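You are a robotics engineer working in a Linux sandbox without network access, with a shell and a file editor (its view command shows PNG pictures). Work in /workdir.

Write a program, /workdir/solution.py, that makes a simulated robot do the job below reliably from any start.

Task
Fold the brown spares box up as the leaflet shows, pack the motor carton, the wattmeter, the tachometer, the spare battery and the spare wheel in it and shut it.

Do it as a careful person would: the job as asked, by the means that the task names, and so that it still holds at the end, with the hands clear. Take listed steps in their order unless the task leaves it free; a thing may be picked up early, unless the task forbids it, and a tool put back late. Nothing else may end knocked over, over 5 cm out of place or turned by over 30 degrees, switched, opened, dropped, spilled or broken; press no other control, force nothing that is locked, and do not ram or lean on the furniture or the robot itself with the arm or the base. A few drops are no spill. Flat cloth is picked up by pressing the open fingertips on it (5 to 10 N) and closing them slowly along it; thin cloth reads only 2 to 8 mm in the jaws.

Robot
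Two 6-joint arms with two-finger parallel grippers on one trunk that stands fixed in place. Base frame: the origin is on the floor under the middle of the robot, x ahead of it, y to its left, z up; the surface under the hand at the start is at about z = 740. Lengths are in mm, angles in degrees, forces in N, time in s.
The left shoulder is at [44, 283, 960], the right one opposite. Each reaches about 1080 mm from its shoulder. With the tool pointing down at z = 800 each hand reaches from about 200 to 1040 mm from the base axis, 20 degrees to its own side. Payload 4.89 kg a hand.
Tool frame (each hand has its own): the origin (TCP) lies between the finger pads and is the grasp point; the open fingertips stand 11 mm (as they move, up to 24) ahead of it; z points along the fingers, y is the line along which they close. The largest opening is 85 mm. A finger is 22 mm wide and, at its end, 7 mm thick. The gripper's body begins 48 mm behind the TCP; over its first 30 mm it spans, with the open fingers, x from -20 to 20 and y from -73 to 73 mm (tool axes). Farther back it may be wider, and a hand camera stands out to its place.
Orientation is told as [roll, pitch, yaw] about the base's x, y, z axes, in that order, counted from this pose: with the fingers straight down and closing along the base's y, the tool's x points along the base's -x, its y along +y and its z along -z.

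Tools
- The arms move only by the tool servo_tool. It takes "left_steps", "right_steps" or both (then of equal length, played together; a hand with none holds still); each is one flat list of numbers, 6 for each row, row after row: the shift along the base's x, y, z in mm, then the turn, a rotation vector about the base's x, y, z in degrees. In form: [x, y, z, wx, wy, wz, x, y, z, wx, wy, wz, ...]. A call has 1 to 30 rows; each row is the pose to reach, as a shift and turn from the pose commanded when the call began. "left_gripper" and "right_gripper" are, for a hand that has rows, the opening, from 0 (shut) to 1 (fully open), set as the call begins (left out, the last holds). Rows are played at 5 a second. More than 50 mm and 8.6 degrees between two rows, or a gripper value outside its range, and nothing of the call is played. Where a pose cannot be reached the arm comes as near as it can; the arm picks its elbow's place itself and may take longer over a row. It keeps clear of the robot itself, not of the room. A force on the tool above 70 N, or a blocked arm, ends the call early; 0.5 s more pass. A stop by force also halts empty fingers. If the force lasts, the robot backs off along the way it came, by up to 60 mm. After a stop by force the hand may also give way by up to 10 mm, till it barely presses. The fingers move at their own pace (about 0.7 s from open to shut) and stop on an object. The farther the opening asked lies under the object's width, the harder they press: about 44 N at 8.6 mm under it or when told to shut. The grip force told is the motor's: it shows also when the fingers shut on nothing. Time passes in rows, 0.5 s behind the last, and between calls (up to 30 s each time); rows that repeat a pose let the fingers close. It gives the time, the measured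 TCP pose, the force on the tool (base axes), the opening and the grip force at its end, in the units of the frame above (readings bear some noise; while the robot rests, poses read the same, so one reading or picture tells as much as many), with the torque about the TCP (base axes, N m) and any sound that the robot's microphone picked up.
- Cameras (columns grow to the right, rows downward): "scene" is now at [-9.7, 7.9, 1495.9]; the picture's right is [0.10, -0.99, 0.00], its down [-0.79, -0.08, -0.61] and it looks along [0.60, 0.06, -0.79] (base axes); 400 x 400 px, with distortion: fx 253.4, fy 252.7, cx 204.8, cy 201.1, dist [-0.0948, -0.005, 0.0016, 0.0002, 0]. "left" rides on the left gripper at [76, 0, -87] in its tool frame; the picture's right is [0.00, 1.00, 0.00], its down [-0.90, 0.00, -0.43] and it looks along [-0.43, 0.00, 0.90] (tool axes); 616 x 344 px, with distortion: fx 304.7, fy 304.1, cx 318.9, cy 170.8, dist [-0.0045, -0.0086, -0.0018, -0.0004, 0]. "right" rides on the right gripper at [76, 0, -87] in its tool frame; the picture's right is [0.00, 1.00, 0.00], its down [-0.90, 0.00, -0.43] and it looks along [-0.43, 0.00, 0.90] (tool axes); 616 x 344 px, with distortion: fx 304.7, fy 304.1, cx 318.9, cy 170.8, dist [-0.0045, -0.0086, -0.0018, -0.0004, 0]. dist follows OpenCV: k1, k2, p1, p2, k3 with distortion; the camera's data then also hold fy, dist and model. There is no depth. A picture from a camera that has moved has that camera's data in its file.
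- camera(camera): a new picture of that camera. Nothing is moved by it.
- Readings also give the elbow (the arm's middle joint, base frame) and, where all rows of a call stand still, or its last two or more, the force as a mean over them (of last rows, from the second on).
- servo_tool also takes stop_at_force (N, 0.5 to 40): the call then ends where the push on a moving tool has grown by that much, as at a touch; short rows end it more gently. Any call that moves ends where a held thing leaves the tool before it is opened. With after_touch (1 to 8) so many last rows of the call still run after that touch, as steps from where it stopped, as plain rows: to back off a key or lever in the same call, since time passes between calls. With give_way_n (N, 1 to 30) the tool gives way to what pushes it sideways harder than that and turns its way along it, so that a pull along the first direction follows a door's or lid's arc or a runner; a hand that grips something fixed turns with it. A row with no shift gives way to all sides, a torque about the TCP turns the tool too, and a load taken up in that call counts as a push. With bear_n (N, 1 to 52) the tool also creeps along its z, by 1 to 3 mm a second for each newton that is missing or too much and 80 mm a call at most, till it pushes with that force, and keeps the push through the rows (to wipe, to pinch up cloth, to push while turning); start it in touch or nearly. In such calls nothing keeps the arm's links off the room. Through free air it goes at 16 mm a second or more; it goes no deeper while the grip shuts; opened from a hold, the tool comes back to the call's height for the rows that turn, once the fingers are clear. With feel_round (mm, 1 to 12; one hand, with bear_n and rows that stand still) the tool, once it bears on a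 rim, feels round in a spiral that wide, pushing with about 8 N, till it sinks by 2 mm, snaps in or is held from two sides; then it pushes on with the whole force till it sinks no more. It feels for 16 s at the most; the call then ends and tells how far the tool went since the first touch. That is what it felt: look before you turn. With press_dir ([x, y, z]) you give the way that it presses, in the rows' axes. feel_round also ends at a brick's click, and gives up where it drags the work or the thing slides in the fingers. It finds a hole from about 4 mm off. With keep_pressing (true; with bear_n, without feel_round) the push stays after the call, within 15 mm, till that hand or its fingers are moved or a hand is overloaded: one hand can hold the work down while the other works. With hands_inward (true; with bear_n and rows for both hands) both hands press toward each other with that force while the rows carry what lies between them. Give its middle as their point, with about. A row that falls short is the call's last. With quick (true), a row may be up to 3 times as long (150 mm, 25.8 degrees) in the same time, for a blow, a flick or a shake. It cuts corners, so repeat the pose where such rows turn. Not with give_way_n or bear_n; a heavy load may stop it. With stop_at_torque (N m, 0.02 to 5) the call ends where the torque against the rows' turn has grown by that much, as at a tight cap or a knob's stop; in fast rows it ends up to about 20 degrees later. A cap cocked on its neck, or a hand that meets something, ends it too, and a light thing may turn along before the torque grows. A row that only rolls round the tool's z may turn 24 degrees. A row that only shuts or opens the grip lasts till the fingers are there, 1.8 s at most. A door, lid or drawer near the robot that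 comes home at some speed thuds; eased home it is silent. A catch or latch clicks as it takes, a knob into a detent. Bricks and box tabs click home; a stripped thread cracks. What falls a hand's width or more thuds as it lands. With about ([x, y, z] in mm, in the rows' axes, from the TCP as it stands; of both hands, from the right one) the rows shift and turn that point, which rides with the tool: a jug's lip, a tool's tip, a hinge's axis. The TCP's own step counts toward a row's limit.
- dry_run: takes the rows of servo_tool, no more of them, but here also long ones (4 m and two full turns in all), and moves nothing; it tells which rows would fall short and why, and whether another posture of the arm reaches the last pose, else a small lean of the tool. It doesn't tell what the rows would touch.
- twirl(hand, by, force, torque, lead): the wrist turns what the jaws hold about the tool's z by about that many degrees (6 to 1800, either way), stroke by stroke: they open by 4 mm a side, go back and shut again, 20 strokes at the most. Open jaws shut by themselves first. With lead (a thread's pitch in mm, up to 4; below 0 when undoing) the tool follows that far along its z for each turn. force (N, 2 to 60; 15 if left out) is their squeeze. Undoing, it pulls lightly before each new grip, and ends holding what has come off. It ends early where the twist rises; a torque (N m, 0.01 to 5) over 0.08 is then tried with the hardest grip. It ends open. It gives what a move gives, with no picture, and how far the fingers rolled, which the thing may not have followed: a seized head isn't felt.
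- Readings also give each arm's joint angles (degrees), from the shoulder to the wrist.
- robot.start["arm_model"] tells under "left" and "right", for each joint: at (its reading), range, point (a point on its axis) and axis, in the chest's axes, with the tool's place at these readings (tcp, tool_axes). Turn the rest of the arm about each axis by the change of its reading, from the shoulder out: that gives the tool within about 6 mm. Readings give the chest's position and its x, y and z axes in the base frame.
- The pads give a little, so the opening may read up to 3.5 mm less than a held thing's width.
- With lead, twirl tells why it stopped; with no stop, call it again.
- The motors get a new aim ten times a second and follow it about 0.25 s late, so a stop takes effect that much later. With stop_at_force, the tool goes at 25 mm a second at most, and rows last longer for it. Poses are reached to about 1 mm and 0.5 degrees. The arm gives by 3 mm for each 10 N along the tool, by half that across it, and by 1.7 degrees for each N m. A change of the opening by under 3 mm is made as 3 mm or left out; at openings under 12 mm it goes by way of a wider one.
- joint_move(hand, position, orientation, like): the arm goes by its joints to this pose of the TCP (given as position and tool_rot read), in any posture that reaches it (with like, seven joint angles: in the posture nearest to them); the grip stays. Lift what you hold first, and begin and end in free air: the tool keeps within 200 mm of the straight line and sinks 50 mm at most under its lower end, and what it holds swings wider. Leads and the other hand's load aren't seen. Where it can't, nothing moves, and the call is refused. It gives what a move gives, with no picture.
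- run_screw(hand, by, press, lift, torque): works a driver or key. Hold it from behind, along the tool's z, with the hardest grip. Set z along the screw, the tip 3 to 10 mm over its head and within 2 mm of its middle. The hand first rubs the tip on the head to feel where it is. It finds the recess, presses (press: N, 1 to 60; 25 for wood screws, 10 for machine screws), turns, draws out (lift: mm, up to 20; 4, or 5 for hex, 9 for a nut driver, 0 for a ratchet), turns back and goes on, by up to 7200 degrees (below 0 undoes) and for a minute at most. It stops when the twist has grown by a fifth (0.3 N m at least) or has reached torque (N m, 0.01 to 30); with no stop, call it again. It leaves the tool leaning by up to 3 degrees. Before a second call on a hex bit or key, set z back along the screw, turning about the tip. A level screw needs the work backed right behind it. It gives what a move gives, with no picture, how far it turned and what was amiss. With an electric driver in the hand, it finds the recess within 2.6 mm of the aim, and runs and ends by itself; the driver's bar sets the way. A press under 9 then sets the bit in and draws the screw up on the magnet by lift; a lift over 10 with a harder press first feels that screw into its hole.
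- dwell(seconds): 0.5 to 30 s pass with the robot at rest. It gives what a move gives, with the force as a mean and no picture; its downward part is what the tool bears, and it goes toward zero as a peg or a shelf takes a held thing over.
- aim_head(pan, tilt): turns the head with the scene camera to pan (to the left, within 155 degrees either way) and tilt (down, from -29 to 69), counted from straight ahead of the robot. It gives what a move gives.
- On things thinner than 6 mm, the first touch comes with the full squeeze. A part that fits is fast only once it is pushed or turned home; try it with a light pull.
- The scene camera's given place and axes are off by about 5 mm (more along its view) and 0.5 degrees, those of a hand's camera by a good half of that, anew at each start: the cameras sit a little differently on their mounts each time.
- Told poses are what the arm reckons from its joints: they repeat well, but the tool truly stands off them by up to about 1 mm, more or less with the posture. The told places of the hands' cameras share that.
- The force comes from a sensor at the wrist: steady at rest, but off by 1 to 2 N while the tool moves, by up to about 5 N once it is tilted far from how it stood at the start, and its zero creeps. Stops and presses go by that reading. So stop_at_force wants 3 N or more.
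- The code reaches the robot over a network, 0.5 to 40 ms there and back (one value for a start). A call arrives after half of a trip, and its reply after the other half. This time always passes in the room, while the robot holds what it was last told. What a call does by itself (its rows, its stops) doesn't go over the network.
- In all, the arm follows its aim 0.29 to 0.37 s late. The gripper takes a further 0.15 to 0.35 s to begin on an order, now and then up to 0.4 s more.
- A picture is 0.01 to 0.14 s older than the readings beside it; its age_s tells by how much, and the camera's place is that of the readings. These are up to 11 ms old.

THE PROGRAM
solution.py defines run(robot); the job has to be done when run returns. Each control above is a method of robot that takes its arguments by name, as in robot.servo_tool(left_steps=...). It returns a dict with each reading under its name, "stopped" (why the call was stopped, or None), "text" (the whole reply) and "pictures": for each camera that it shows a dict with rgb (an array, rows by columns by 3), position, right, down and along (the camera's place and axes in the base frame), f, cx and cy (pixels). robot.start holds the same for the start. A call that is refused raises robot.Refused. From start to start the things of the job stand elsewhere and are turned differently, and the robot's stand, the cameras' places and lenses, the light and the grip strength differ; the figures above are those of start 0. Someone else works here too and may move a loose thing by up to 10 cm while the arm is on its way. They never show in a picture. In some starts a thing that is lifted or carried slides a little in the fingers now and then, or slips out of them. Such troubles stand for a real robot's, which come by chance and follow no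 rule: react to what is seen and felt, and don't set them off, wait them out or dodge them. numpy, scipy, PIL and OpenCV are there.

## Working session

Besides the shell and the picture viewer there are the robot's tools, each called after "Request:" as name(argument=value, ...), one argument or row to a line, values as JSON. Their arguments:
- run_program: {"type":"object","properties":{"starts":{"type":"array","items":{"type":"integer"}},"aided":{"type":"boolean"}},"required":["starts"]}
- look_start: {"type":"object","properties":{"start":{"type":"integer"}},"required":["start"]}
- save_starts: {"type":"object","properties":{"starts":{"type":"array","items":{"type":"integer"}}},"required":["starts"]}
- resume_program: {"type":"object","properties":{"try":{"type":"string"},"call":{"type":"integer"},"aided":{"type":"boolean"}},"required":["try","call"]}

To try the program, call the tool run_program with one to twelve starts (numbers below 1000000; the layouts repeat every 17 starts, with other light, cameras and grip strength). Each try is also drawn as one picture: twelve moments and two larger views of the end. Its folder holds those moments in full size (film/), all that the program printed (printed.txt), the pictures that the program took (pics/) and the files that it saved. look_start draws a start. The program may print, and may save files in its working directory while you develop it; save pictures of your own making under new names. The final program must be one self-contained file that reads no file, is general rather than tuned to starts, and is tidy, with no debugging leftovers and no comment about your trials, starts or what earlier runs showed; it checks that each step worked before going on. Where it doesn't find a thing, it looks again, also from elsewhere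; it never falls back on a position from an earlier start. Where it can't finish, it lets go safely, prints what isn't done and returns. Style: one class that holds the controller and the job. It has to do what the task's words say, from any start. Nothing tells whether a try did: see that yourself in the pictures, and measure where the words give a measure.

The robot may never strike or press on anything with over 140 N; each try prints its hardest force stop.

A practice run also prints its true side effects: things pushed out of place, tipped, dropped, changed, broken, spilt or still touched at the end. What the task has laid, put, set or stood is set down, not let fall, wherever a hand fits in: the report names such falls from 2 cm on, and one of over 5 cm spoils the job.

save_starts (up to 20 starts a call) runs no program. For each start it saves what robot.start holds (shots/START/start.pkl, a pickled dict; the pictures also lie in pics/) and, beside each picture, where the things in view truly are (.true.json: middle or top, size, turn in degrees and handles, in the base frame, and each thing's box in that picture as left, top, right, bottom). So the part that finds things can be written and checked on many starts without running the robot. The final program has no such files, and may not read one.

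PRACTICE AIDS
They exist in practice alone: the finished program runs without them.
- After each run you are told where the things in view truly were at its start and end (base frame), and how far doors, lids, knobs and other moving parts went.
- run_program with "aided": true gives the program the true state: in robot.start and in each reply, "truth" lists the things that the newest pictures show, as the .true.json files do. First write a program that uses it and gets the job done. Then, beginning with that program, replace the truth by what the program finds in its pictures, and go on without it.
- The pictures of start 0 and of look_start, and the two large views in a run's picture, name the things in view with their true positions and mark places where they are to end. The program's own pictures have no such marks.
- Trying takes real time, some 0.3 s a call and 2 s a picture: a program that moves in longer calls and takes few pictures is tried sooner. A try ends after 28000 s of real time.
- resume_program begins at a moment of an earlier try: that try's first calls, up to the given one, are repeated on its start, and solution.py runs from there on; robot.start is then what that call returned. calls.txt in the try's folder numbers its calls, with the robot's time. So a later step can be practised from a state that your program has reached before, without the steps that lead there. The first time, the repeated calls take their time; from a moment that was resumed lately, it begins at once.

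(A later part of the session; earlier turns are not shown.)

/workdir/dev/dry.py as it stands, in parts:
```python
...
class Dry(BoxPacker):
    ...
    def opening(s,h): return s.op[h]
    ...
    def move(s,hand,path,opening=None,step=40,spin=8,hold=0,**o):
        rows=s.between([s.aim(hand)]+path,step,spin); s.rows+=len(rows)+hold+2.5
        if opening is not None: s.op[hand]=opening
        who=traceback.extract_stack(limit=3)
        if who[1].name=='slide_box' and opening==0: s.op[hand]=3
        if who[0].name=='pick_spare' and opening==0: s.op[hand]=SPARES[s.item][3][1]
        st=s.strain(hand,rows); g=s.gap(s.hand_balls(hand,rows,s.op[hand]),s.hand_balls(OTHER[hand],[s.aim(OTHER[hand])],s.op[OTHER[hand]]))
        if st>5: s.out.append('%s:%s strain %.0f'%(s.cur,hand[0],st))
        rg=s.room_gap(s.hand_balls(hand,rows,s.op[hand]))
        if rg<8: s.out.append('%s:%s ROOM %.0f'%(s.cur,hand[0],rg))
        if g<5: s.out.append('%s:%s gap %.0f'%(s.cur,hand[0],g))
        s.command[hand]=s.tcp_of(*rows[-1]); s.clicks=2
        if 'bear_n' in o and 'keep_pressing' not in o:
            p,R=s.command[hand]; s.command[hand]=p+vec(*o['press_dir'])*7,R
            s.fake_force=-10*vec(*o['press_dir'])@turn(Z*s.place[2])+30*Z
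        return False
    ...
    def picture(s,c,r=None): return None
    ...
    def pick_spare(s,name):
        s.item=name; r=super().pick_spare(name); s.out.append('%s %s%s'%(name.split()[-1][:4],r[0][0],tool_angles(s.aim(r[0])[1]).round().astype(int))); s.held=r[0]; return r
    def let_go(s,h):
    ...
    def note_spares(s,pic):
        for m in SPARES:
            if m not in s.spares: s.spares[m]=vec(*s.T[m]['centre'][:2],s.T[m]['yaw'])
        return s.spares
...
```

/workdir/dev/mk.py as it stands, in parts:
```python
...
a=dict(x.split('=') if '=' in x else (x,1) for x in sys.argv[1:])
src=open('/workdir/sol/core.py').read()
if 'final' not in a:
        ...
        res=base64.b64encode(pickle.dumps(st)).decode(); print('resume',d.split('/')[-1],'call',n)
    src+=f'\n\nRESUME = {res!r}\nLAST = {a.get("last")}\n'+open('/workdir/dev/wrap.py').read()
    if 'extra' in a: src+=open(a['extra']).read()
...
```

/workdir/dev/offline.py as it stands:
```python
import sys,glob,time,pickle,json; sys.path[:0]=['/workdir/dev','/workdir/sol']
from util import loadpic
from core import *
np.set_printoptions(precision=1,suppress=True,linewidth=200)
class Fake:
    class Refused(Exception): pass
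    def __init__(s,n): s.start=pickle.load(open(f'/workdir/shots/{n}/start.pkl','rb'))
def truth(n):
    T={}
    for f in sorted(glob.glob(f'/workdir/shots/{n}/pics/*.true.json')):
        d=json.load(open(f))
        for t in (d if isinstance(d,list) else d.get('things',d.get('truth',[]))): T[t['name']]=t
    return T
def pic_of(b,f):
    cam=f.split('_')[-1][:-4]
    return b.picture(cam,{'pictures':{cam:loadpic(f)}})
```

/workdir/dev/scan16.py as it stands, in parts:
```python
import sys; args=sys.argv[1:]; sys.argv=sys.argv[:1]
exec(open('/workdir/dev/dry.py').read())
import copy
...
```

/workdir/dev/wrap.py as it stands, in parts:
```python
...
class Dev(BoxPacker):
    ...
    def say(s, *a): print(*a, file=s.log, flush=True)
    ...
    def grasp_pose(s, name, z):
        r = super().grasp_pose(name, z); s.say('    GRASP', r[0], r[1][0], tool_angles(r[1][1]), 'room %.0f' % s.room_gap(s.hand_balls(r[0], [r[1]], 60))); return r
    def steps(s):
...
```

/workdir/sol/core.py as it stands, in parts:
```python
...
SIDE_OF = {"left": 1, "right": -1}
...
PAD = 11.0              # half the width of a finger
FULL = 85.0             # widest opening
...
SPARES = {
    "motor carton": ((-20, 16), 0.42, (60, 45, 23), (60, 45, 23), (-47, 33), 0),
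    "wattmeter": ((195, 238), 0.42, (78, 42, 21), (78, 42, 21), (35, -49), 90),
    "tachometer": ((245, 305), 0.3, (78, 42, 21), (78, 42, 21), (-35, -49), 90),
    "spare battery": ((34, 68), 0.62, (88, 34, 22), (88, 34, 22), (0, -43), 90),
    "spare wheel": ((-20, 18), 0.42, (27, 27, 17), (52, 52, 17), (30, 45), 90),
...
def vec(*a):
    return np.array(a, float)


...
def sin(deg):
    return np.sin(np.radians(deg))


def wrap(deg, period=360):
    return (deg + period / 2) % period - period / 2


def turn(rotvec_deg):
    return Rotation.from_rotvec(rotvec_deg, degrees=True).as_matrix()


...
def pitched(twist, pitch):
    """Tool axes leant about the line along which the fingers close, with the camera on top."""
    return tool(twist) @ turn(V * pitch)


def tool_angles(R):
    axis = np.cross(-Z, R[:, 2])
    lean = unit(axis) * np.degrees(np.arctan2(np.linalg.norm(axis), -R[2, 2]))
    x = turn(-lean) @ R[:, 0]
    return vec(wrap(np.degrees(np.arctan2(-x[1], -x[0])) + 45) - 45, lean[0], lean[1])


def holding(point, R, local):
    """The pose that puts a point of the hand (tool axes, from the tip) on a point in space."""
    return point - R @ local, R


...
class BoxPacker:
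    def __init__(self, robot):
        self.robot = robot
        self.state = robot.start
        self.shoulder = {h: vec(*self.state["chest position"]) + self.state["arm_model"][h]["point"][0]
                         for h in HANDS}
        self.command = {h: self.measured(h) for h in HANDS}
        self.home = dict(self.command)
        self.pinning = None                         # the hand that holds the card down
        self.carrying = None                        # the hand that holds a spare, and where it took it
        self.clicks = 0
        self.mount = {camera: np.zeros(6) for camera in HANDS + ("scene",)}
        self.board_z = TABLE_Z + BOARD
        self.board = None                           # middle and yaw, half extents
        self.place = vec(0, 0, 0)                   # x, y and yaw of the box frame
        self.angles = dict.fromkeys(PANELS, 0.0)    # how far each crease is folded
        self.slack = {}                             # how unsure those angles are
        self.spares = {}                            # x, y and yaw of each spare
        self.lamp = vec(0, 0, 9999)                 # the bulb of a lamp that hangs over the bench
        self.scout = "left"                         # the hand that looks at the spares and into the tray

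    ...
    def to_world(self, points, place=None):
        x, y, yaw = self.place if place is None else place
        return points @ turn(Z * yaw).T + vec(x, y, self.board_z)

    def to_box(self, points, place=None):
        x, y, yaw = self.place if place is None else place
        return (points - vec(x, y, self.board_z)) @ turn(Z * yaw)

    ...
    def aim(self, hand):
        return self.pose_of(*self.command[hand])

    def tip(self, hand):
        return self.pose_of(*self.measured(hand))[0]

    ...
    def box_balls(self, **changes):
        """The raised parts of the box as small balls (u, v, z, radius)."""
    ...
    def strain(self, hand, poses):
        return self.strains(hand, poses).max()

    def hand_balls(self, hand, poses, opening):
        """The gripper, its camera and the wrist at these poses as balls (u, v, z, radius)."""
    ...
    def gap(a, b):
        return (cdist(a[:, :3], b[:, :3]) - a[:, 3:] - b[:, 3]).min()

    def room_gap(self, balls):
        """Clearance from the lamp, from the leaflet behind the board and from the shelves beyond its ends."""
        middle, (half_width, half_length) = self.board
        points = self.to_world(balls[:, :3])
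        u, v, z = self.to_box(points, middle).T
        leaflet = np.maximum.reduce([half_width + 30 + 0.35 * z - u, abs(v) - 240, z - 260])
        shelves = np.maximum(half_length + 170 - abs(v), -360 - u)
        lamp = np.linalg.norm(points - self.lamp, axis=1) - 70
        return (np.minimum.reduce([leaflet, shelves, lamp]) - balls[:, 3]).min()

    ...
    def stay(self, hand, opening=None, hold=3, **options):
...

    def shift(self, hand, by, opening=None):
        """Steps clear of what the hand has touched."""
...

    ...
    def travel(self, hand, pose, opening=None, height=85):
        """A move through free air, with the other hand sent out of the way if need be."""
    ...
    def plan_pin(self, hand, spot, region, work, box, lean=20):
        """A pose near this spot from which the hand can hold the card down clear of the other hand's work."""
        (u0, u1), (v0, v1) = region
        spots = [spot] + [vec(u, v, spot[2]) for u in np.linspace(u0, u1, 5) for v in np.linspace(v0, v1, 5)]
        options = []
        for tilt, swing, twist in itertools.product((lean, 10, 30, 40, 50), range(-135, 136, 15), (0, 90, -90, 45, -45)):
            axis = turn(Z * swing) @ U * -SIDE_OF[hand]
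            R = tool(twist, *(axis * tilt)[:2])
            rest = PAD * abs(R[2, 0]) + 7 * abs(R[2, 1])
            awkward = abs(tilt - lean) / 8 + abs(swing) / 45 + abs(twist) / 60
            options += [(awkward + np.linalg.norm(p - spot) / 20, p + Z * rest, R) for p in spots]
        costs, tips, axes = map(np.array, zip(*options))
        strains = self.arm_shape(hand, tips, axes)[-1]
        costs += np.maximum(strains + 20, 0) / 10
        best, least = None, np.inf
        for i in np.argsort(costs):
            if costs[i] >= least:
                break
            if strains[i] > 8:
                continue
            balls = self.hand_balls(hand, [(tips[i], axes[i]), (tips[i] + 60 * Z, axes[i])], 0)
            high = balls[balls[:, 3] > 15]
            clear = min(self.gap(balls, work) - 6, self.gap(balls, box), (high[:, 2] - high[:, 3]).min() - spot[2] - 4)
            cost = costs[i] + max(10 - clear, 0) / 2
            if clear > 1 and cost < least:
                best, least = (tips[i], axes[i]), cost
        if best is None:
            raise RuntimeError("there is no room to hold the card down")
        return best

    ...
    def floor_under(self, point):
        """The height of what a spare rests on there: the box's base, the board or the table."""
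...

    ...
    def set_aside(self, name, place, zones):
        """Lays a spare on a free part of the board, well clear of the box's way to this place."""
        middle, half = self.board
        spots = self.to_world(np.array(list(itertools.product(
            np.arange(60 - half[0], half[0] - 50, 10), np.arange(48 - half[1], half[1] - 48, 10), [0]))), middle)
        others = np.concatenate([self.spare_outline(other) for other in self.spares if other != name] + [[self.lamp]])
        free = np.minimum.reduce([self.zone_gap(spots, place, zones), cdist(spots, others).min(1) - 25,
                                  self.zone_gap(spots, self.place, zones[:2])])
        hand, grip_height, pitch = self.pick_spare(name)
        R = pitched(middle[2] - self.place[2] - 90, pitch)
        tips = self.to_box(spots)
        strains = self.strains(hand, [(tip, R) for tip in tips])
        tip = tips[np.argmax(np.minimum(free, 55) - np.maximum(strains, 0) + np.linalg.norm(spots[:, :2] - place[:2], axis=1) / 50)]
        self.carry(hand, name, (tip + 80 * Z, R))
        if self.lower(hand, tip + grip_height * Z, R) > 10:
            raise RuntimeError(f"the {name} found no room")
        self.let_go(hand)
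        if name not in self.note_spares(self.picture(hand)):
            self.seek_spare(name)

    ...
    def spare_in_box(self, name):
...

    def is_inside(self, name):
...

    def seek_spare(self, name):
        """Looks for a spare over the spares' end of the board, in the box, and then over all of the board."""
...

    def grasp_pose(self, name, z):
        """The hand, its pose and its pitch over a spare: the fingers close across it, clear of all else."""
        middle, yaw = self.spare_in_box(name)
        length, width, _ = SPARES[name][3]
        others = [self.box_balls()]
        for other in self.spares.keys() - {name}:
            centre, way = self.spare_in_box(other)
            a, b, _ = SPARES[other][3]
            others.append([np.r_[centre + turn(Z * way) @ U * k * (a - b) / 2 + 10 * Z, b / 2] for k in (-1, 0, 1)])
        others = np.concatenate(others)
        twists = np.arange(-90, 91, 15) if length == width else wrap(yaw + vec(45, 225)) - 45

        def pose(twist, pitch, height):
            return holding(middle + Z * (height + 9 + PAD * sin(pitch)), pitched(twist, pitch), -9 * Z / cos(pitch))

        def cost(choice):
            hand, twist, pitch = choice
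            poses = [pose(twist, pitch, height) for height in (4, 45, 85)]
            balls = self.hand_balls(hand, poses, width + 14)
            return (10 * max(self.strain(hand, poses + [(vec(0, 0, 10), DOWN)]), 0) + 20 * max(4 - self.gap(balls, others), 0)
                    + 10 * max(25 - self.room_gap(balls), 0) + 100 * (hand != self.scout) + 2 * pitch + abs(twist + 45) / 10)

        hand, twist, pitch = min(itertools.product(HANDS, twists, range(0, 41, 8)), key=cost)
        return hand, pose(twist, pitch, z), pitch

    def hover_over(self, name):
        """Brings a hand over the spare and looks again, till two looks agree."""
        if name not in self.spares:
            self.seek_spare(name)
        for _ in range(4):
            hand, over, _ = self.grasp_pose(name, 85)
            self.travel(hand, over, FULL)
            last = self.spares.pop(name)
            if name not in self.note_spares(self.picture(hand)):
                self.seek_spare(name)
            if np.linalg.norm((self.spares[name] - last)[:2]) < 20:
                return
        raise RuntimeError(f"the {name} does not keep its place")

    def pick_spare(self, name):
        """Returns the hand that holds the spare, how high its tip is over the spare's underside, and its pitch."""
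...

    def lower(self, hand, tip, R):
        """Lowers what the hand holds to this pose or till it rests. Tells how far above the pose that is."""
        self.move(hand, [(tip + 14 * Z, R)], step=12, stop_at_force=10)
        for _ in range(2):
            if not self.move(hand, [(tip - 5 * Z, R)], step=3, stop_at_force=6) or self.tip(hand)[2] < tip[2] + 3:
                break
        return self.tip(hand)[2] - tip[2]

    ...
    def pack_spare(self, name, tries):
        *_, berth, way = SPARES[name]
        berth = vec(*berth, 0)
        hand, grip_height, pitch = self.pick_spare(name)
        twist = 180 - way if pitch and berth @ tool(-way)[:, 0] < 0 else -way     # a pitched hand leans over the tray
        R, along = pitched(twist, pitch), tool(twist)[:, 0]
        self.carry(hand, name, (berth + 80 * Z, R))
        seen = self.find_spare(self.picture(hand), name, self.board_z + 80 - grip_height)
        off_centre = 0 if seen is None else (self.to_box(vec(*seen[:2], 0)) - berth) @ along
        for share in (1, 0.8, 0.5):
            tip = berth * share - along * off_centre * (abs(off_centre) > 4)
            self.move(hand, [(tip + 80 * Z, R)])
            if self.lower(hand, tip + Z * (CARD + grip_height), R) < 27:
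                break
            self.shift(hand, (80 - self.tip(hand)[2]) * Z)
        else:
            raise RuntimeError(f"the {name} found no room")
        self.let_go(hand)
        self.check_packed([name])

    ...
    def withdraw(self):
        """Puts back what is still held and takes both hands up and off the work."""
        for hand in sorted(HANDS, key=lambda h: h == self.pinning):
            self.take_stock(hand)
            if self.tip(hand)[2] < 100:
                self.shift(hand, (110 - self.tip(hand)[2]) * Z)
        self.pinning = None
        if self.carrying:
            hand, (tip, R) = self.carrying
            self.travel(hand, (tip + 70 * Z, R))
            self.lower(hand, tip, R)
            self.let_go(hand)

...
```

```bash
cd /workdir && python3 - <<'E'
s=open('sol/core.py').read()
def rep(a,b):
    global s
    assert s.count(a)==1,(s.count(a),a)
    s=s.replace(a,b)
def block(a,b,new):
    global s
    i=s.index(a); j=s.index(b,i); s=s[:i]+new+s[j:]
rep("and from the shelves beyond its ends.","and from the shelves beyond the spares.")
rep("half_length + 170 - abs(v), -360 - u","half_length + 170 - v, -335 - u")
rep("clear = min(self.gap(balls, work) - 6, self.gap(balls, box), (high[:, 2] - high[:, 3]).min() - spot[2] - 4)",
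    "clear = min(self.gap(balls, work) - 6, self.gap(balls, box), self.room_gap(balls),\n                        (high[:, 2] - high[:, 3]).min() - spot[2] - 4)")
block('    def grasp_pose(self','    def lower(self','''    def grasp_pose(self, name, z):
        """The pose and pitch for taking a spare: the fingers close across it, and the arm leans if it has to."""
        middle, yaw = self.spare_in_box(name)
        length, width, _ = SPARES[name][3]
        others = [self.box_balls()]
        for other in self.spares.keys() - {name}:
            centre, way = self.spare_in_box(other)
            a, b, _ = SPARES[other][3]
            others.append([np.r_[centre + turn(Z * way) @ U * k * (a - b) / 2 + 10 * Z, b / 2] for k in (-1, 0, 1)])
        others = np.concatenate(others)
        twists = np.arange(-90, 91, 30) if length == width else wrap(yaw + vec(45, 225)) - 45
        twists = twists[abs(twists + 30 * SIDE_OF[self.scout]) < 150]

        def pose(twist, pitch, roll, height):
            lift = height + PAD * sin(pitch) + (width / 2 + 5) * abs(sin(roll))
            R = pitched(twist, pitch) @ turn(U * roll)
            return holding(middle + Z * (lift + 9), R, 9 * Z / R[2, 2]), R

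        def cost(choice):
            twist, pitch, roll = choice
            poses = [pose(*choice, height)[0] for height in (4, 45, 85)]
            balls = self.hand_balls(self.scout, poses, width + 14)
            return (10 * max(self.strain(self.scout, poses) + 5, 0) + 20 * max(4 - self.gap(balls, others), 0)
                    + 10 * max(12 - self.room_gap(balls), 0) + pitch * 2 + roll ** 2 / 2 + abs(twist + 45) / 10)

        choice = min(itertools.product(twists, range(0, 41, 8), range(-15, 16, 5)), key=cost)
        return pose(*choice, z)[0], choice[1]

    def hover_over(self, name):
        """Brings the hand over the spare and looks again, till two looks agree."""
        if name not in self.spares:
            self.seek_spare(name)
        for _ in range(4):
            self.travel(self.scout, self.grasp_pose(name, 85)[0], FULL)
            last = self.spares.pop(name)
            if name not in self.note_spares(self.picture(self.scout)):
                self.seek_spare(name)
            if np.linalg.norm((self.spares[name] - last)[:2]) < 20:
                return
        raise RuntimeError(f"the {name} does not keep its place")

    def pick_spare(self, name):
        """Returns how high the hand's tip is over the spare's underside, and the hand's pitch."""
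        hand, (_, width, height) = self.scout, SPARES[name][3]
        self.hover_over(name)
        floor = self.floor_under(vec(*self.spares[name][:2], 0)) - self.board_z
        (tip, R), pitch = self.grasp_pose(name, floor + 4)
        self.travel(hand, (vec(*tip[:2], 80), R), width + (10 if self.is_inside(name) else 20), height=80)
        self.move(hand, [(tip + Z * (height + 6), R)], step=15)
        if self.move(hand, [(tip, R)], step=5, stop_at_force=7):
            if self.tip(hand)[2] - tip[2] > 5 + max(-floor, 0):
                raise RuntimeError(f"a finger came down on the {name}")
            self.shift(hand, 3 * Z)
        self.stay(hand, 0, hold=5)
        if min(abs(self.opening(hand) - side + 1) for side in (width, height)) > 5.5:
            self.stay(hand, max(width, self.opening(hand)) + 10)
            raise RuntimeError(f"the {name} was not gripped squarely")
        self.carrying = self.aim(hand)
        del self.spares[name]
        return self.tip(hand)[2] - floor, pitch

    def carry(self, name, pose):
        held = self.opening(self.scout)
        if self.travel(self.scout, pose, height=80) or self.opening(self.scout) < held - 14:
            self.carrying = None
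            raise RuntimeError(f"the {name} slipped from the fingers")

''')
rep("return holding(middle + Z * (lift + 9), R, 9 * Z / R[2, 2]), R","return holding(middle + Z * (lift + 9), R, 9 * Z / R[2, 2])")
rep("poses = [pose(*choice, height)[0] for","poses = [pose(*choice, height) for")
rep("return pose(*choice, z)[0], choice[1]","return pose(*choice, z), choice[1]")
rep("        hand, grip_height, pitch = self.pick_spare(name)\n        R = pitched(middle","        hand, (grip_height, pitch) = self.scout, self.pick_spare(name)\n        R = pitched(middle")
rep("        hand, grip_height, pitch = self.pick_spare(name)\n        twist","        hand, (grip_height, pitch) = self.scout, self.pick_spare(name)\n        twist")
rep("self.carry(hand, name, (tip + 80 * Z, R))","self.carry(name, (tip + 80 * Z, R))")
rep("self.carry(hand, name, (berth + 80 * Z, R))","self.carry(name, (berth + 80 * Z, R))")
rep("            hand, (tip, R) = self.carrying\n","            hand, (tip, R) = self.scout, self.carrying\n")
rep("# the hand that holds a spare, and where it took it","# where the spare that is held was taken from")
rep("# the hand that looks at the spares and into the tray","# the hand that looks at the spares and packs them")
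open('sol/core.py','w').write(s)
d=open('dev/dry.py').read()
d=d.replace("s.out.append('%s %s%s'%(name.split()[-1][:4],r[0][0],tool_angles(s.aim(r[0])[1]).round().astype(int))); s.held=r[0]; return r","s.out.append('%s%s'%(name.split()[-1][:4],tool_angles(s.aim(s.scout)[1]).round().astype(int))); return r")
d=d.replace("        if rg<8: s.out.append('%s:%s ROOM %.0f'%(s.cur,hand[0],rg))","""        if rg<0:
            B=s.hand_balls(hand,rows,s.op[hand]); i=np.argmin([s.room_gap(x[None]) for x in B]); s.out.append('%s:%s ROOM %.0f ball %d %s'%(s.cur,hand[0],rg,i%24,s.to_box(s.to_world(B[i,:3]),s.board[0]).round()))""")
d=d.replace("if st>5:","if st>9:")
open('dev/dry.py','w').write(d)
w=open('dev/wrap.py').read()
w=w.replace("s.say('    GRASP', r[0], r[1][0], tool_angles(r[1][1]), 'room %.0f' % s.room_gap(s.hand_balls(r[0], [r[1]], 60)))","s.say('    GRASP', r[0][0], tool_angles(r[0][1]), 'room %.0f' % s.room_gap(s.hand_balls(s.scout, [r[0]], 60)))")
open('dev/wrap.py','w').write(w)
E
cd dev; python3 dry.py $(seq 0 16) 2>&1 | grep -v "^The box\|^     l" | sed 's/  */ /g; s/\(watt\|tach\|whee\)\[ *-*[0-9]* 0 0\] | //g' | cut -c1-1300
```

```text
0 | time 695 cpu 3 | stay | way1 | to[-31. 31.]+0 | cart[-90 32 0] | watt[-90 8 0] | tach[-90 8 0] | pack the spare battery:l ROOM -7 ball 17 [237. 245. 260.] | batt[-6 16 15] | whee[-60 0 0]
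1 | time 657 cpu 3 | look for the lamp:l ROOM -44 ball 20 [-319. 603. 480.] | stay | way1 | cart[ 90 0 -10] | batt[3 0 0] | whee[-60 0 0]
2 | time 696 cpu 3 | look for the lamp:l ROOM -19 ball 20 [-376. 584. 556.] | to[-31. 16.]+10 | way-1 | to[-55. 31.]+0 | cart[ 90 0 -10] | batt[119 -9 -16] | whee[-60 0 0]
3 | time 700 cpu 3 | look for the lamp:l ROOM -85 ball 20 [-176. 644. 502.] | stay | way-1 | to[-19. 91.]+0 | cart[-90 32 0] | watt[-90 8 0] | tach[-90 16 0] | batt[-126 10 -13] | whee[-60 0 0]
4 | time 684 cpu 3 | to[-7. 16.]+10 | way1 | to[-19. 16.]+0 | cart[ 90 0 -10] | batt[-100 -3 -15] | whee[-60 0 0]
5 | time 666 cpu 3 | to[-7. 16.]+0 | way1 | stay | cart[ 90 0 -10] | batt[-32 0 0] | whee[-60 0 0]
6 | time 669 cpu 3 | look for the lamp:l ROOM -12 ball 20 [-257. 571. 562.] | to[-43. 16.]+0 | way1 | stay | cart[ 90 0 -10] | batt[-104 0 0] | whee[-60 0 0]
7 | time 706 cpu 3 | look for the lamp:l ROOM -58 ball 20 [-221. 617. 478.] | look for the lamp:l strain 20 | to[-7. 16.]+10 | way-1 | to[-55. 91.]+0 | cart[-90 32 0] | watt[-90 8 0] | tach[-90 8 0] | batt[0 0 0] | whee[-60 0 0]
8 | time 657 cpu 3 | look for the lamp:l ROOM -38 ball 20 [-84. 597. 478.] | stay | way1 | cart[ 90 0 -10] | batt[-19 5 -2] | whee[-60 0 0]
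9 | time 695 cpu 3 | look for the lamp:l ROOM -13 ball 20 [-344. 572. 492.] | to[-7. 16.]+10 | way-1 | to[-43. 46.]+0 | cart[ 90 0 -10] | batt[-88 8 -10] | whee[-60 0 0]
10 | time 683 cpu 3 | look for the lamp:l ROOM -32 ball 20 [-285. 591. 576.] | to[ 5. 31.]+0 | way1 | stay | cart[ 90 0 -10] | watt[-90 8 0] | tach[-90 8 0] | batt[0 0 0] | whee[-60 0 0]
11 | time 672 cpu 3 | look for the lamp:l ROOM -3 ball 20 [-392. 575. 484.] | to[-55. 16.]+10 | way1 | stay | cart[ 80 -2 -10] | batt[-4 0 0] | whee[-60 0 0]
12 | time 707 cpu 3 | look for the lamp:l ROOM -56 ball 20 [-119. 615. 580.] | to[-7. 16.]+10 | way-1 | to[-31. 61.]+0 | cart[-90 32 0] | watt[-90 8 0] | tach[-90 8 0] | batt[ 3 15 1] | whee[-60 0 0]
13 | time 689 cpu 3 | to[-67. -29.]+10 | way-1 | to[-55. 46.]+0 | cart[ 90 0 -10] | batt[-77 2 -10] | whee[-60 0 0]
14 | time 664 cpu 3 | look for the lamp:l ROOM -15 ball 20 [-243. 574. 550.] | stay | way1 | cart[ 90 0 -10] | batt[-90 16 -5] | whee[-60 0 0]
15 | time 706 cpu 3 | look for the lamp:l ROOM -34 ball 20 [-334. 593. 566.] | to[-7. 16.]+10 | way-1 | to[-43. 61.]+0 | cart[-90 32 0] | watt[-90 8 0] | tach[-90 8 0] | batt[-24 14 -6] | whee[-60 0 0]
16 | time 838 cpu 5 | to[-103. 121.]+30 | aside[ 111. -401.] | fold the near back ear:l gap -21 | fold and lock the front wall:l strain 14 | fold and lock the front wall:l strain 12 | fold and lock the front wall:l strain 10 | way-1 | fold and lock the front wall:l strain 13 | to[-91. 331.]+10 | make way for the lid:l strain 20 | aside[ 1. -401.] | aside[-109. -401.] | fold the near wing:l ROOM -26 ball 20 [-353. 585. 409.] | stand the lid up:l ROOM -31 ball 20 [-356. 590. 346.] | pack the motor carton:l ROOM -31 ball 20 [-356. 590. 375.] | cart[ 80 -2 -10] | batt[-14 0 0] | shut the lid:l ROOM -111 ball 20 [-267. 670.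 318.] | shut the lid:l ROOM -108 ball 20 [-266. 667. 255.] | shut the lid:l ROOM -91 ball 20 [-260. 650. 312.] | shut the lid:l ROOM -91 ball 20 [-260. 650. 337.]
```

```bash
cd /workdir; wc -l sol/core.py; sed -n 1,420p sol/core.py
```

```text
1414 sol/core.py
"""Folds the spares box as its leaflet shows, packs five spares into it and shuts it.

Work is done in the box frame: origin under the middle of the base, u across the blank
(away from the robot), v along it (from the lid to the front wall), z up. A hand's pose is
(tip, R): the point where the shut fingertips end, and the tool's axes as columns.
Lengths are in mm, angles in degrees, forces in N.
"""
import itertools
import re

import cv2
import numpy as np
from scipy.optimize import least_squares
from scipy.spatial.distance import cdist
from scipy.spatial.transform import Rotation

U, V, Z = np.eye(3)
HANDS = ("left", "right")
OTHER = {"left": "right", "right": "left"}
SIDE_OF = {"left": 1, "right": -1}
DOWN = np.diag([-1.0, 1.0, -1.0])
TIP = 24.0              # from the TCP to the ends of the shut fingers
PAD = 11.0              # half the width of a finger
FULL = 85.0             # widest opening
TABLE_Z = 740.0
BOARD = 15.0            # thickness of the packing board
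CARD = 3.0
RIM = 55.0              # height of the finished walls
PITCH = 47.0            # lean at which the palm reaches a wall's top before the fingers reach the base


def mirrored(half):
    return half + [(-u, v) for u, v in reversed(half)]


def flipped(outline, su, sv=1):
    return [(su * u, sv * v) for u, v in outline]


SIDE = [(91.5, -94.5), (145.5, -94.5), (145.5, 94.5), (91.5, 94.5)]
EAR = [(95, 94.5), (143.7, 94.5), (143.7, 134), (133.7, 154), (95, 154)]
WING = [(88, -157), (101, -161.5), (112, -171.5), (122, -185), (133, -207), (133, -310.5), (88, -327)]
# name: (parent, point on the crease, way from the crease to the free edge, outline on the flat blank)
PANELS = {
    "base": (None, (0, 0), (0, 1), mirrored([(91.5, -96.5), (91.5, 96.5)])),
    "near side": ("base", (-91.5, 0), (-1, 0), flipped(SIDE, -1)),
    "far side": ("base", (91.5, 0), (1, 0), SIDE),
    "near front ear": ("near side", (0, 94.5), (0, 1), flipped(EAR, -1)),
    "far front ear": ("far side", (0, 94.5), (0, 1), EAR),
    "near back ear": ("near side", (0, -94.5), (0, -1), flipped(EAR, -1, -1)),
    "far back ear": ("far side", (0, -94.5), (0, -1), flipped(EAR, 1, -1)),
    "front wall": ("base", (0, 96.5), (0, 1), mirrored([(93, 96.5), (93, 150)])),
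    "wall top": ("front wall", (0, 150), (0, 1), mirrored([(89, 150), (89, 156)])),
    "inner wall": ("wall top", (0, 156), (0, 1), mirrored(
        [(89, 156), (87.3, 208.6), (68, 208.6), (66, 211.6), (35, 211.6), (33, 208.6)])),
    "back wall": ("base", (0, -96.5), (0, -1), mirrored([(91.5, -150), (91.5, -96.5)])),
    "lid": ("back wall", (0, -150), (0, -1), mirrored([(88.3, -333.8), (88.3, -150)])),
    "near wing": ("lid", (-88, 0), (-1, 0), flipped(WING, -1)),
    "far wing": ("lid", (88, 0), (1, 0), WING),
    "flap": ("lid", (0, -333.4), (0, -1), mirrored([(70.7, -378.5), (82.7, -333.4)])),
}
# name: (range of hue, least saturation, size of the coloured part, size, berth in the box, way of its length there)
SPARES = {
    "motor carton": ((-20, 16), 0.42, (60, 45, 23), (60, 45, 23), (-47, 33), 0),
    "wattmeter": ((195, 238), 0.42, (78, 42, 21), (78, 42, 21), (35, -49), 90),
    "tachometer": ((245, 305), 0.3, (78, 42, 21), (78, 42, 21), (-35, -49), 90),
    "spare battery": ((34, 68), 0.62, (88, 34, 22), (88, 34, 22), (0, -43), 90),
    "spare wheel": ((-20, 18), 0.42, (27, 27, 17), (52, 52, 17), (30, 45), 90),
}
# where a hand looks into the folded tray from: tip and twist
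TRAY_VIEWS = [((0, 70, 170), -90), ((-20, 20, 230), -90), ((-30, 0, 230), 0)]


def vec(*a):
    return np.array(a, float)


def unit(a):
    return a / np.maximum(np.linalg.norm(a, axis=-1, keepdims=True), 1e-9)


def cos(deg):
    return np.cos(np.radians(deg))


def sin(deg):
    return np.sin(np.radians(deg))


def wrap(deg, period=360):
    return (deg + period / 2) % period - period / 2


def turn(rotvec_deg):
    return Rotation.from_rotvec(rotvec_deg, degrees=True).as_matrix()


def rotvec(R):
    return Rotation.from_matrix(R).as_rotvec(degrees=True)


def tool(twist=0.0, about_u=0.0, about_v=0.0):
    """Tool axes: pointing down with the camera on the near side, twisted about z, then leant."""
    return turn(vec(about_u, about_v, 0)) @ turn(Z * twist) @ DOWN


def pitched(twist, pitch):
    """Tool axes leant about the line along which the fingers close, with the camera on top."""
    return tool(twist) @ turn(V * pitch)


def tool_angles(R):
    axis = np.cross(-Z, R[:, 2])
    lean = unit(axis) * np.degrees(np.arctan2(np.linalg.norm(axis), -R[2, 2]))
    x = turn(-lean) @ R[:, 0]
    return vec(wrap(np.degrees(np.arctan2(-x[1], -x[0])) + 45) - 45, lean[0], lean[1])


def holding(point, R, local):
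    """The pose that puts a point of the hand (tool axes, from the tip) on a point in space."""
    return point - R @ local, R


def finger_end(opening):
    """Where the fingers end along the tool's z, from the tip: they draw back as they open."""
    return np.sqrt(57.5 ** 2 - (opening / 2 - 5.7) ** 2) - 57.2


class BoxPacker:
    def __init__(self, robot):
        self.robot = robot
        self.state = robot.start
        self.shoulder = {h: vec(*self.state["chest position"]) + self.state["arm_model"][h]["point"][0]
                         for h in HANDS}
        self.command = {h: self.measured(h) for h in HANDS}
        self.home = dict(self.command)
        self.pinning = None                         # the hand that holds the card down
        self.carrying = None                        # where the spare that is held was taken from
        self.clicks = 0
        self.mount = {camera: np.zeros(6) for camera in HANDS + ("scene",)}
        self.board_z = TABLE_Z + BOARD
        self.board = None                           # middle and yaw, half extents
        self.place = vec(0, 0, 0)                   # x, y and yaw of the box frame
        self.angles = dict.fromkeys(PANELS, 0.0)    # how far each crease is folded
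        self.slack = {}                             # how unsure those angles are
        self.spares = {}                            # x, y and yaw of each spare
        self.lamp = vec(0, 0, 9999)                 # the bulb of a lamp that hangs over the bench
        self.scout = "left"                         # the hand that looks at the spares and packs them

    # ------------------------------------------------------------------ frames

    def to_world(self, points, place=None):
        x, y, yaw = self.place if place is None else place
        return points @ turn(Z * yaw).T + vec(x, y, self.board_z)

    def to_box(self, points, place=None):
        x, y, yaw = self.place if place is None else place
        return (points - vec(x, y, self.board_z)) @ turn(Z * yaw)

    def measured(self, hand):
        R = Rotation.from_euler("xyz", self.state[hand + "_tool_rot"], degrees=True).as_matrix()
        return vec(*self.state[hand + "_position"]), R @ DOWN

    def pose_of(self, tcp, R):
        return self.to_box(tcp + TIP * R[:, 2]), turn(-Z * self.place[2]) @ R

    def tcp_of(self, tip, R):
        R = turn(Z * self.place[2]) @ R
        return self.to_world(tip) - TIP * R[:, 2], R

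    def aim(self, hand):
        return self.pose_of(*self.command[hand])

    def tip(self, hand):
        return self.pose_of(*self.measured(hand))[0]

    def force(self, hand):
        return vec(*self.state[hand + "_contact_force"]) @ turn(Z * self.place[2])

    def opening(self, hand):
        return self.state[hand + "_opening"]

    def board_margin(self, points):
        """How far inside the board's edge these world points lie."""
        middle, half = self.board
        return (half - np.abs(self.to_box(points, middle)[..., :2])).min(-1)

    # ------------------------------------------------------------------ shapes and clearances

    @staticmethod
    def panel_frames(angles):
        frames = {}
        for name, (parent, crease, out, _) in PANELS.items():
            R, t = frames.get(parent, (np.eye(3), np.zeros(3)))
            fold = turn(vec(out[1], -out[0], 0) * angles[name])
            crease = vec(*crease, CARD / 2)
            frames[name] = R @ fold, t + R @ (crease - fold @ crease)
        return frames

    def box_balls(self, **changes):
        """The raised parts of the box as small balls (u, v, z, radius)."""
        angles = dict(self.angles, **{name.replace("_", " "): a for name, a in changes.items()})
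        points = []
        for name, (R, t) in self.panel_frames(angles).items():
            low, high = np.min(PANELS[name][3], 0), np.max(PANELS[name][3], 0)
            grid = [np.linspace(a, b, int((b - a) / 14) + 2) for a, b in zip(low, high)]
            points.append(np.array(list(itertools.product(*grid, [CARD / 2]))) @ R.T + t)
        points = np.concatenate(points)
        points = np.r_[points[points[:, 2] > 12], [vec(0, 0, -500)]]
        return np.c_[points, np.full(len(points), CARD / 2)]

    def arm_shape(self, hand, tip, R, place=None):
        """Wrist centre, first wrist joint, end of the forearm, elbow, and by how much the arm is overtaxed."""
        shoulder = self.to_box(self.shoulder[hand], place)
        wrist = tip - 266 * R[..., 2]
        away = wrist - shoulder
        radius = np.hypot(away[..., 0], away[..., 1])
        bearing = np.arctan2(away[..., 1], away[..., 0]) + SIDE_OF[hand] * np.arcsin(np.minimum(134 / radius, 1))
        across = np.stack([-np.sin(bearing), np.cos(bearing), 0 * bearing], -1)
        link = unit(np.cross(R[..., 2], across))
        joint = wrist - 100 * link
        forearm = joint + SIDE_OF[hand] * 127 * across
        stretch = np.linalg.norm(forearm - shoulder, axis=-1, keepdims=True)
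        along = unit(forearm - shoulder)
        rise = np.sqrt(np.maximum(408 ** 2 - (stretch / 2) ** 2, 0))
        elbow = shoulder + along * stretch * 0.52 + np.cross(along, across) * rise
        roll = np.degrees(np.arccos(np.clip(-(R[..., 0] * link).sum(-1), -1, 1)))
        strain = np.maximum.reduce([stretch[..., 0] - 800, 260 - radius, 3 * (roll - 160)])
        return wrist, joint, forearm, elbow, strain

    def strains(self, hand, poses, place=None):
        tips, axes = map(np.array, zip(*poses))
        return self.arm_shape(hand, tips, axes, place)[-1]

    def strain(self, hand, poses):
        return self.strains(hand, poses).max()

    def hand_balls(self, hand, poses, opening):
        """The gripper, its camera and the wrist at these poses as balls (u, v, z, radius)."""
        w = opening / 2
        fingers = [(0, w + 2, -12, 12), (0, w + 2, -30, 13), (0, 0.9 * w + 12, -52, 16),
                   (0, 0.5 * w + 30, -68, 19), (0, 0.15 * w + 43, -88, 25)]
        local = np.array(fingers + [(x, -y, z, r) for x, y, z, r in fingers] + [
            (0, 0, -90, 25), (0, 0, -130, 40), (0, 0, -170, 42), (0, 0, -210, 45),
            (78, 0, -126, 29), (48, 0, -135, 22), (-36, 0, -126, 24)], float)
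        tips, axes = map(np.array, zip(*poses))
        wrist, joint, forearm, elbow, _ = self.arm_shape(hand, tips, axes)
        arm = [wrist, joint, (joint + forearm) / 2] + [forearm + k * (elbow - forearm) for k in (0, 0.25, 0.5, 0.75)]
        centres = np.concatenate([tips[:, None] + local[:, :3] @ axes.transpose(0, 2, 1), np.stack(arm, 1)], 1)
        radii = np.tile(np.r_[local[:, 3], [60] * len(arm)], len(tips))
        return np.c_[centres.reshape(-1, 3), radii]

    @staticmethod
    def gap(a, b):
        return (cdist(a[:, :3], b[:, :3]) - a[:, 3:] - b[:, 3]).min()

    def room_gap(self, balls):
        """Clearance from the lamp, from the leaflet behind the board and from the shelves beyond the spares."""
        middle, (half_width, half_length) = self.board
        points = self.to_world(balls[:, :3])
        u, v, z = self.to_box(points, middle).T
        leaflet = np.maximum.reduce([half_width + 30 + 0.35 * z - u, abs(v) - 240, z - 260])
        shelves = np.maximum(half_length + 170 - v, -335 - u)
        lamp = np.linalg.norm(points - self.lamp, axis=1) - 70
        return (np.minimum.reduce([leaflet, shelves, lamp]) - balls[:, 3]).min()

    def can_take(self, hand, pose):
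        return self.strain(hand, [pose]) <= 5 and self.room_gap(self.hand_balls(hand, [pose], FULL)) > 10

    # ------------------------------------------------------------------ motion

    @staticmethod
    def between(poses, step, spin):
        marks = [np.r_[tip, tool_angles(R)] for tip, R in poses]
        rows = []
        for a, b in zip(marks, marks[1:]):
            d = b - a
            count = max(1, np.linalg.norm(d[:3]) / step, (abs(d[3]) + np.linalg.norm(d[4:])) / spin)
            rows += list(np.linspace(a, b, int(np.ceil(count - 1e-6)) + 1)[1:])
        return [(row[:3], tool(*row[3:])) for row in rows]

    def move(self, hand, path, opening=None, step=40, spin=8, hold=0, **options):
        """Runs the hand through these poses. Tells whether a touch or a lost spare ended it early."""
        poses = self.between([self.aim(hand)] + path, step, spin)
        poses += poses[-1:] * hold
        if opening is not None:
            options[hand + "_gripper"] = float(np.clip(opening / FULL, 0, 1))
        while poses:
            p0, R0 = self.command[hand]
            rows = []
            for pose in poses[:30]:
                p, R = self.tcp_of(*pose)
                rows.append(np.r_[p - p0, rotvec(R @ R0.T)])
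                if np.linalg.norm(rows[-1][3:]) > 160:
                    break
            self.state = self.robot.servo_tool(**{hand + "_steps": np.round(rows, 3).ravel().tolist()}, **options)
            self.command[hand] = p, R
            self.clicks += (self.state.get("heard") or "").count("click")
            stopped = self.state["stopped"] or ""
            if stopped or "bear_n" in options:
                self.take_stock(hand)
            if "left the tool" in stopped and not self.carrying:
                row = re.search(r"row (\d+)", stopped)
                poses = poses[min(int(row[1]) if row else 1, len(poses) - 1):]
                poses = self.between([self.aim(hand), poses[0]], step, spin) + poses[1:]
            elif "left the tool" in stopped or (stopped and "stop_at_force" in options):
                return True
            elif stopped:
                raise RuntimeError(f"the {hand} hand was {stopped}")
            else:
                poses = poses[len(rows):]
        return False

    def take_stock(self, hand):
        """Counts further moves from where the hand truly stands."""
        (p, R), told = self.measured(hand), self.command[hand][1]
        self.command[hand] = p, told if np.linalg.norm(rotvec(R @ told.T)) < 2.5 else R

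    def stay(self, hand, opening=None, hold=3, **options):
        return self.move(hand, [self.aim(hand)], opening, hold=hold, **options)

    def shift(self, hand, by, opening=None):
        """Steps clear of what the hand has touched."""
        tip, R = self.aim(hand)
        self.move(hand, [(tip + by, R)], opening, hold=1)
        self.command[hand] = self.measured(hand)

    def route(self, hand, pose, opening, height):
        """Up, across and down, as low as clears the box."""
        (a, Ra), (b, Rb) = self.aim(hand), pose
        box = self.box_balls()
        for z in np.arange(height, 330, 30):
            path = [(vec(*a[:2], max(a[2], z)), Ra), (vec(*b[:2], max(b[2], z)), Rb)]
            if self.gap(self.hand_balls(hand, self.between(path, 25, 15), opening), box) > 8:
                break
        return path + [pose]

    def travel(self, hand, pose, opening=None, height=85):
        """A move through free air, with the other hand sent out of the way if need be."""
        width = self.opening(hand) if opening is None else opening
        path = self.route(hand, pose, max(width, self.opening(hand)), height)
        self.make_room(hand, self.between([self.aim(hand)] + path, 40, 20), width)
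        if self.move(hand, path, opening, step=45, hold=2):
            return True
        if np.linalg.norm(self.tip(hand) - pose[0]) > 8:
            self.command[hand] = self.measured(hand)
            raise RuntimeError(f"the {hand} hand fell short of its goal")
        self.take_stock(hand)
        return False

    def make_room(self, hand, poses, opening):
        other = OTHER[hand]
        needed = self.hand_balls(hand, poses, opening)

        def room(pose):
            return self.gap(needed, self.hand_balls(other, [pose], self.opening(other)))

        if self.pinning:
            if room(self.aim(other)) < 0:
                raise RuntimeError("the hands would meet")
        elif room(self.aim(other)) < 30:
            home = self.pose_of(*self.home[other])
            parks = [(vec(-60, SIDE_OF[other] * v, 170), DOWN) for v in (260, 340, 420, 520)]
            parks += [(self.to_box(self.shoulder[other] + vec(x, 0, 60)), home[1]) for x in (450, 330)]
            park = max(parks, key=lambda pose: (not self.board or self.can_take(other, pose), min(room(pose), 70)))
            self.move(other, self.route(other, park, self.opening(other), 120), step=45, hold=1)
            self.command[other] = self.measured(other)

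    def plan_pin(self, hand, spot, region, work, box, lean=20):
        """A pose near this spot from which the hand can hold the card down clear of the other hand's work."""
        (u0, u1), (v0, v1) = region
        spots = [spot] + [vec(u, v, spot[2]) for u in np.linspace(u0, u1, 5) for v in np.linspace(v0, v1, 5)]
        options = []
        for tilt, swing, twist in itertools.product((lean, 10, 30, 40, 50), range(-135, 136, 15), (0, 90, -90, 45, -45)):
            axis = turn(Z * swing) @ U * -SIDE_OF[hand]
            R = tool(twist, *(axis * tilt)[:2])
            rest = PAD * abs(R[2, 0]) + 7 * abs(R[2, 1])
            awkward = abs(tilt - lean) / 8 + abs(swing) / 45 + abs(twist) / 60
            options += [(awkward + np.linalg.norm(p - spot) / 20, p + Z * rest, R) for p in spots]
        costs, tips, axes = map(np.array, zip(*options))
        strains = self.arm_shape(hand, tips, axes)[-1]
        costs += np.maximum(strains + 20, 0) / 10
        best, least = None, np.inf
        for i in np.argsort(costs):
            if costs[i] >= least:
                break
            if strains[i] > 8:
                continue
            balls = self.hand_balls(hand, [(tips[i], axes[i]), (tips[i] + 60 * Z, axes[i])], 0)
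            high = balls[balls[:, 3] > 15]
            clear = min(self.gap(balls, work) - 6, self.gap(balls, box), self.room_gap(balls),
                        (high[:, 2] - high[:, 3]).min() - spot[2] - 4)
            cost = costs[i] + max(10 - clear, 0) / 2
            if clear > 1 and cost < least:
                best, least = (tips[i], axes[i]), cost
        if best is None:
            raise RuntimeError("there is no room to hold the card down")
        return best

    def pin(self, hand, pose, force):
        """Holds the card down with the shut fingers till unpin."""
        tip, R = pose
        self.pinning = hand
        self.travel(hand, (tip + 7 * Z, R), 0)
        self.stay(hand, hold=5, bear_n=force, keep_pressing=True, press_dir=[0, 0, -1])
        if self.force(hand)[2] < force / 2 or abs(self.tip(hand)[2] - tip[2]) > 8:
            raise RuntimeError("the holding hand did not come to rest on the card")

    def unpin(self):
        if self.pinning:
            hand, self.pinning = self.pinning, None
            self.shift(hand, 95 * Z)

    # ------------------------------------------------------------------ pictures

    def picture(self, camera, reply=None):
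        pic = dict((reply or self.robot.camera(camera=camera))["pictures"][camera], camera=camera)
        rgb = cv2.GaussianBlur(pic["rgb"].astype(np.float32), (0, 0), 0.7)
        r, g, b = cv2.split(rgb)
        pic["red"] = r
```

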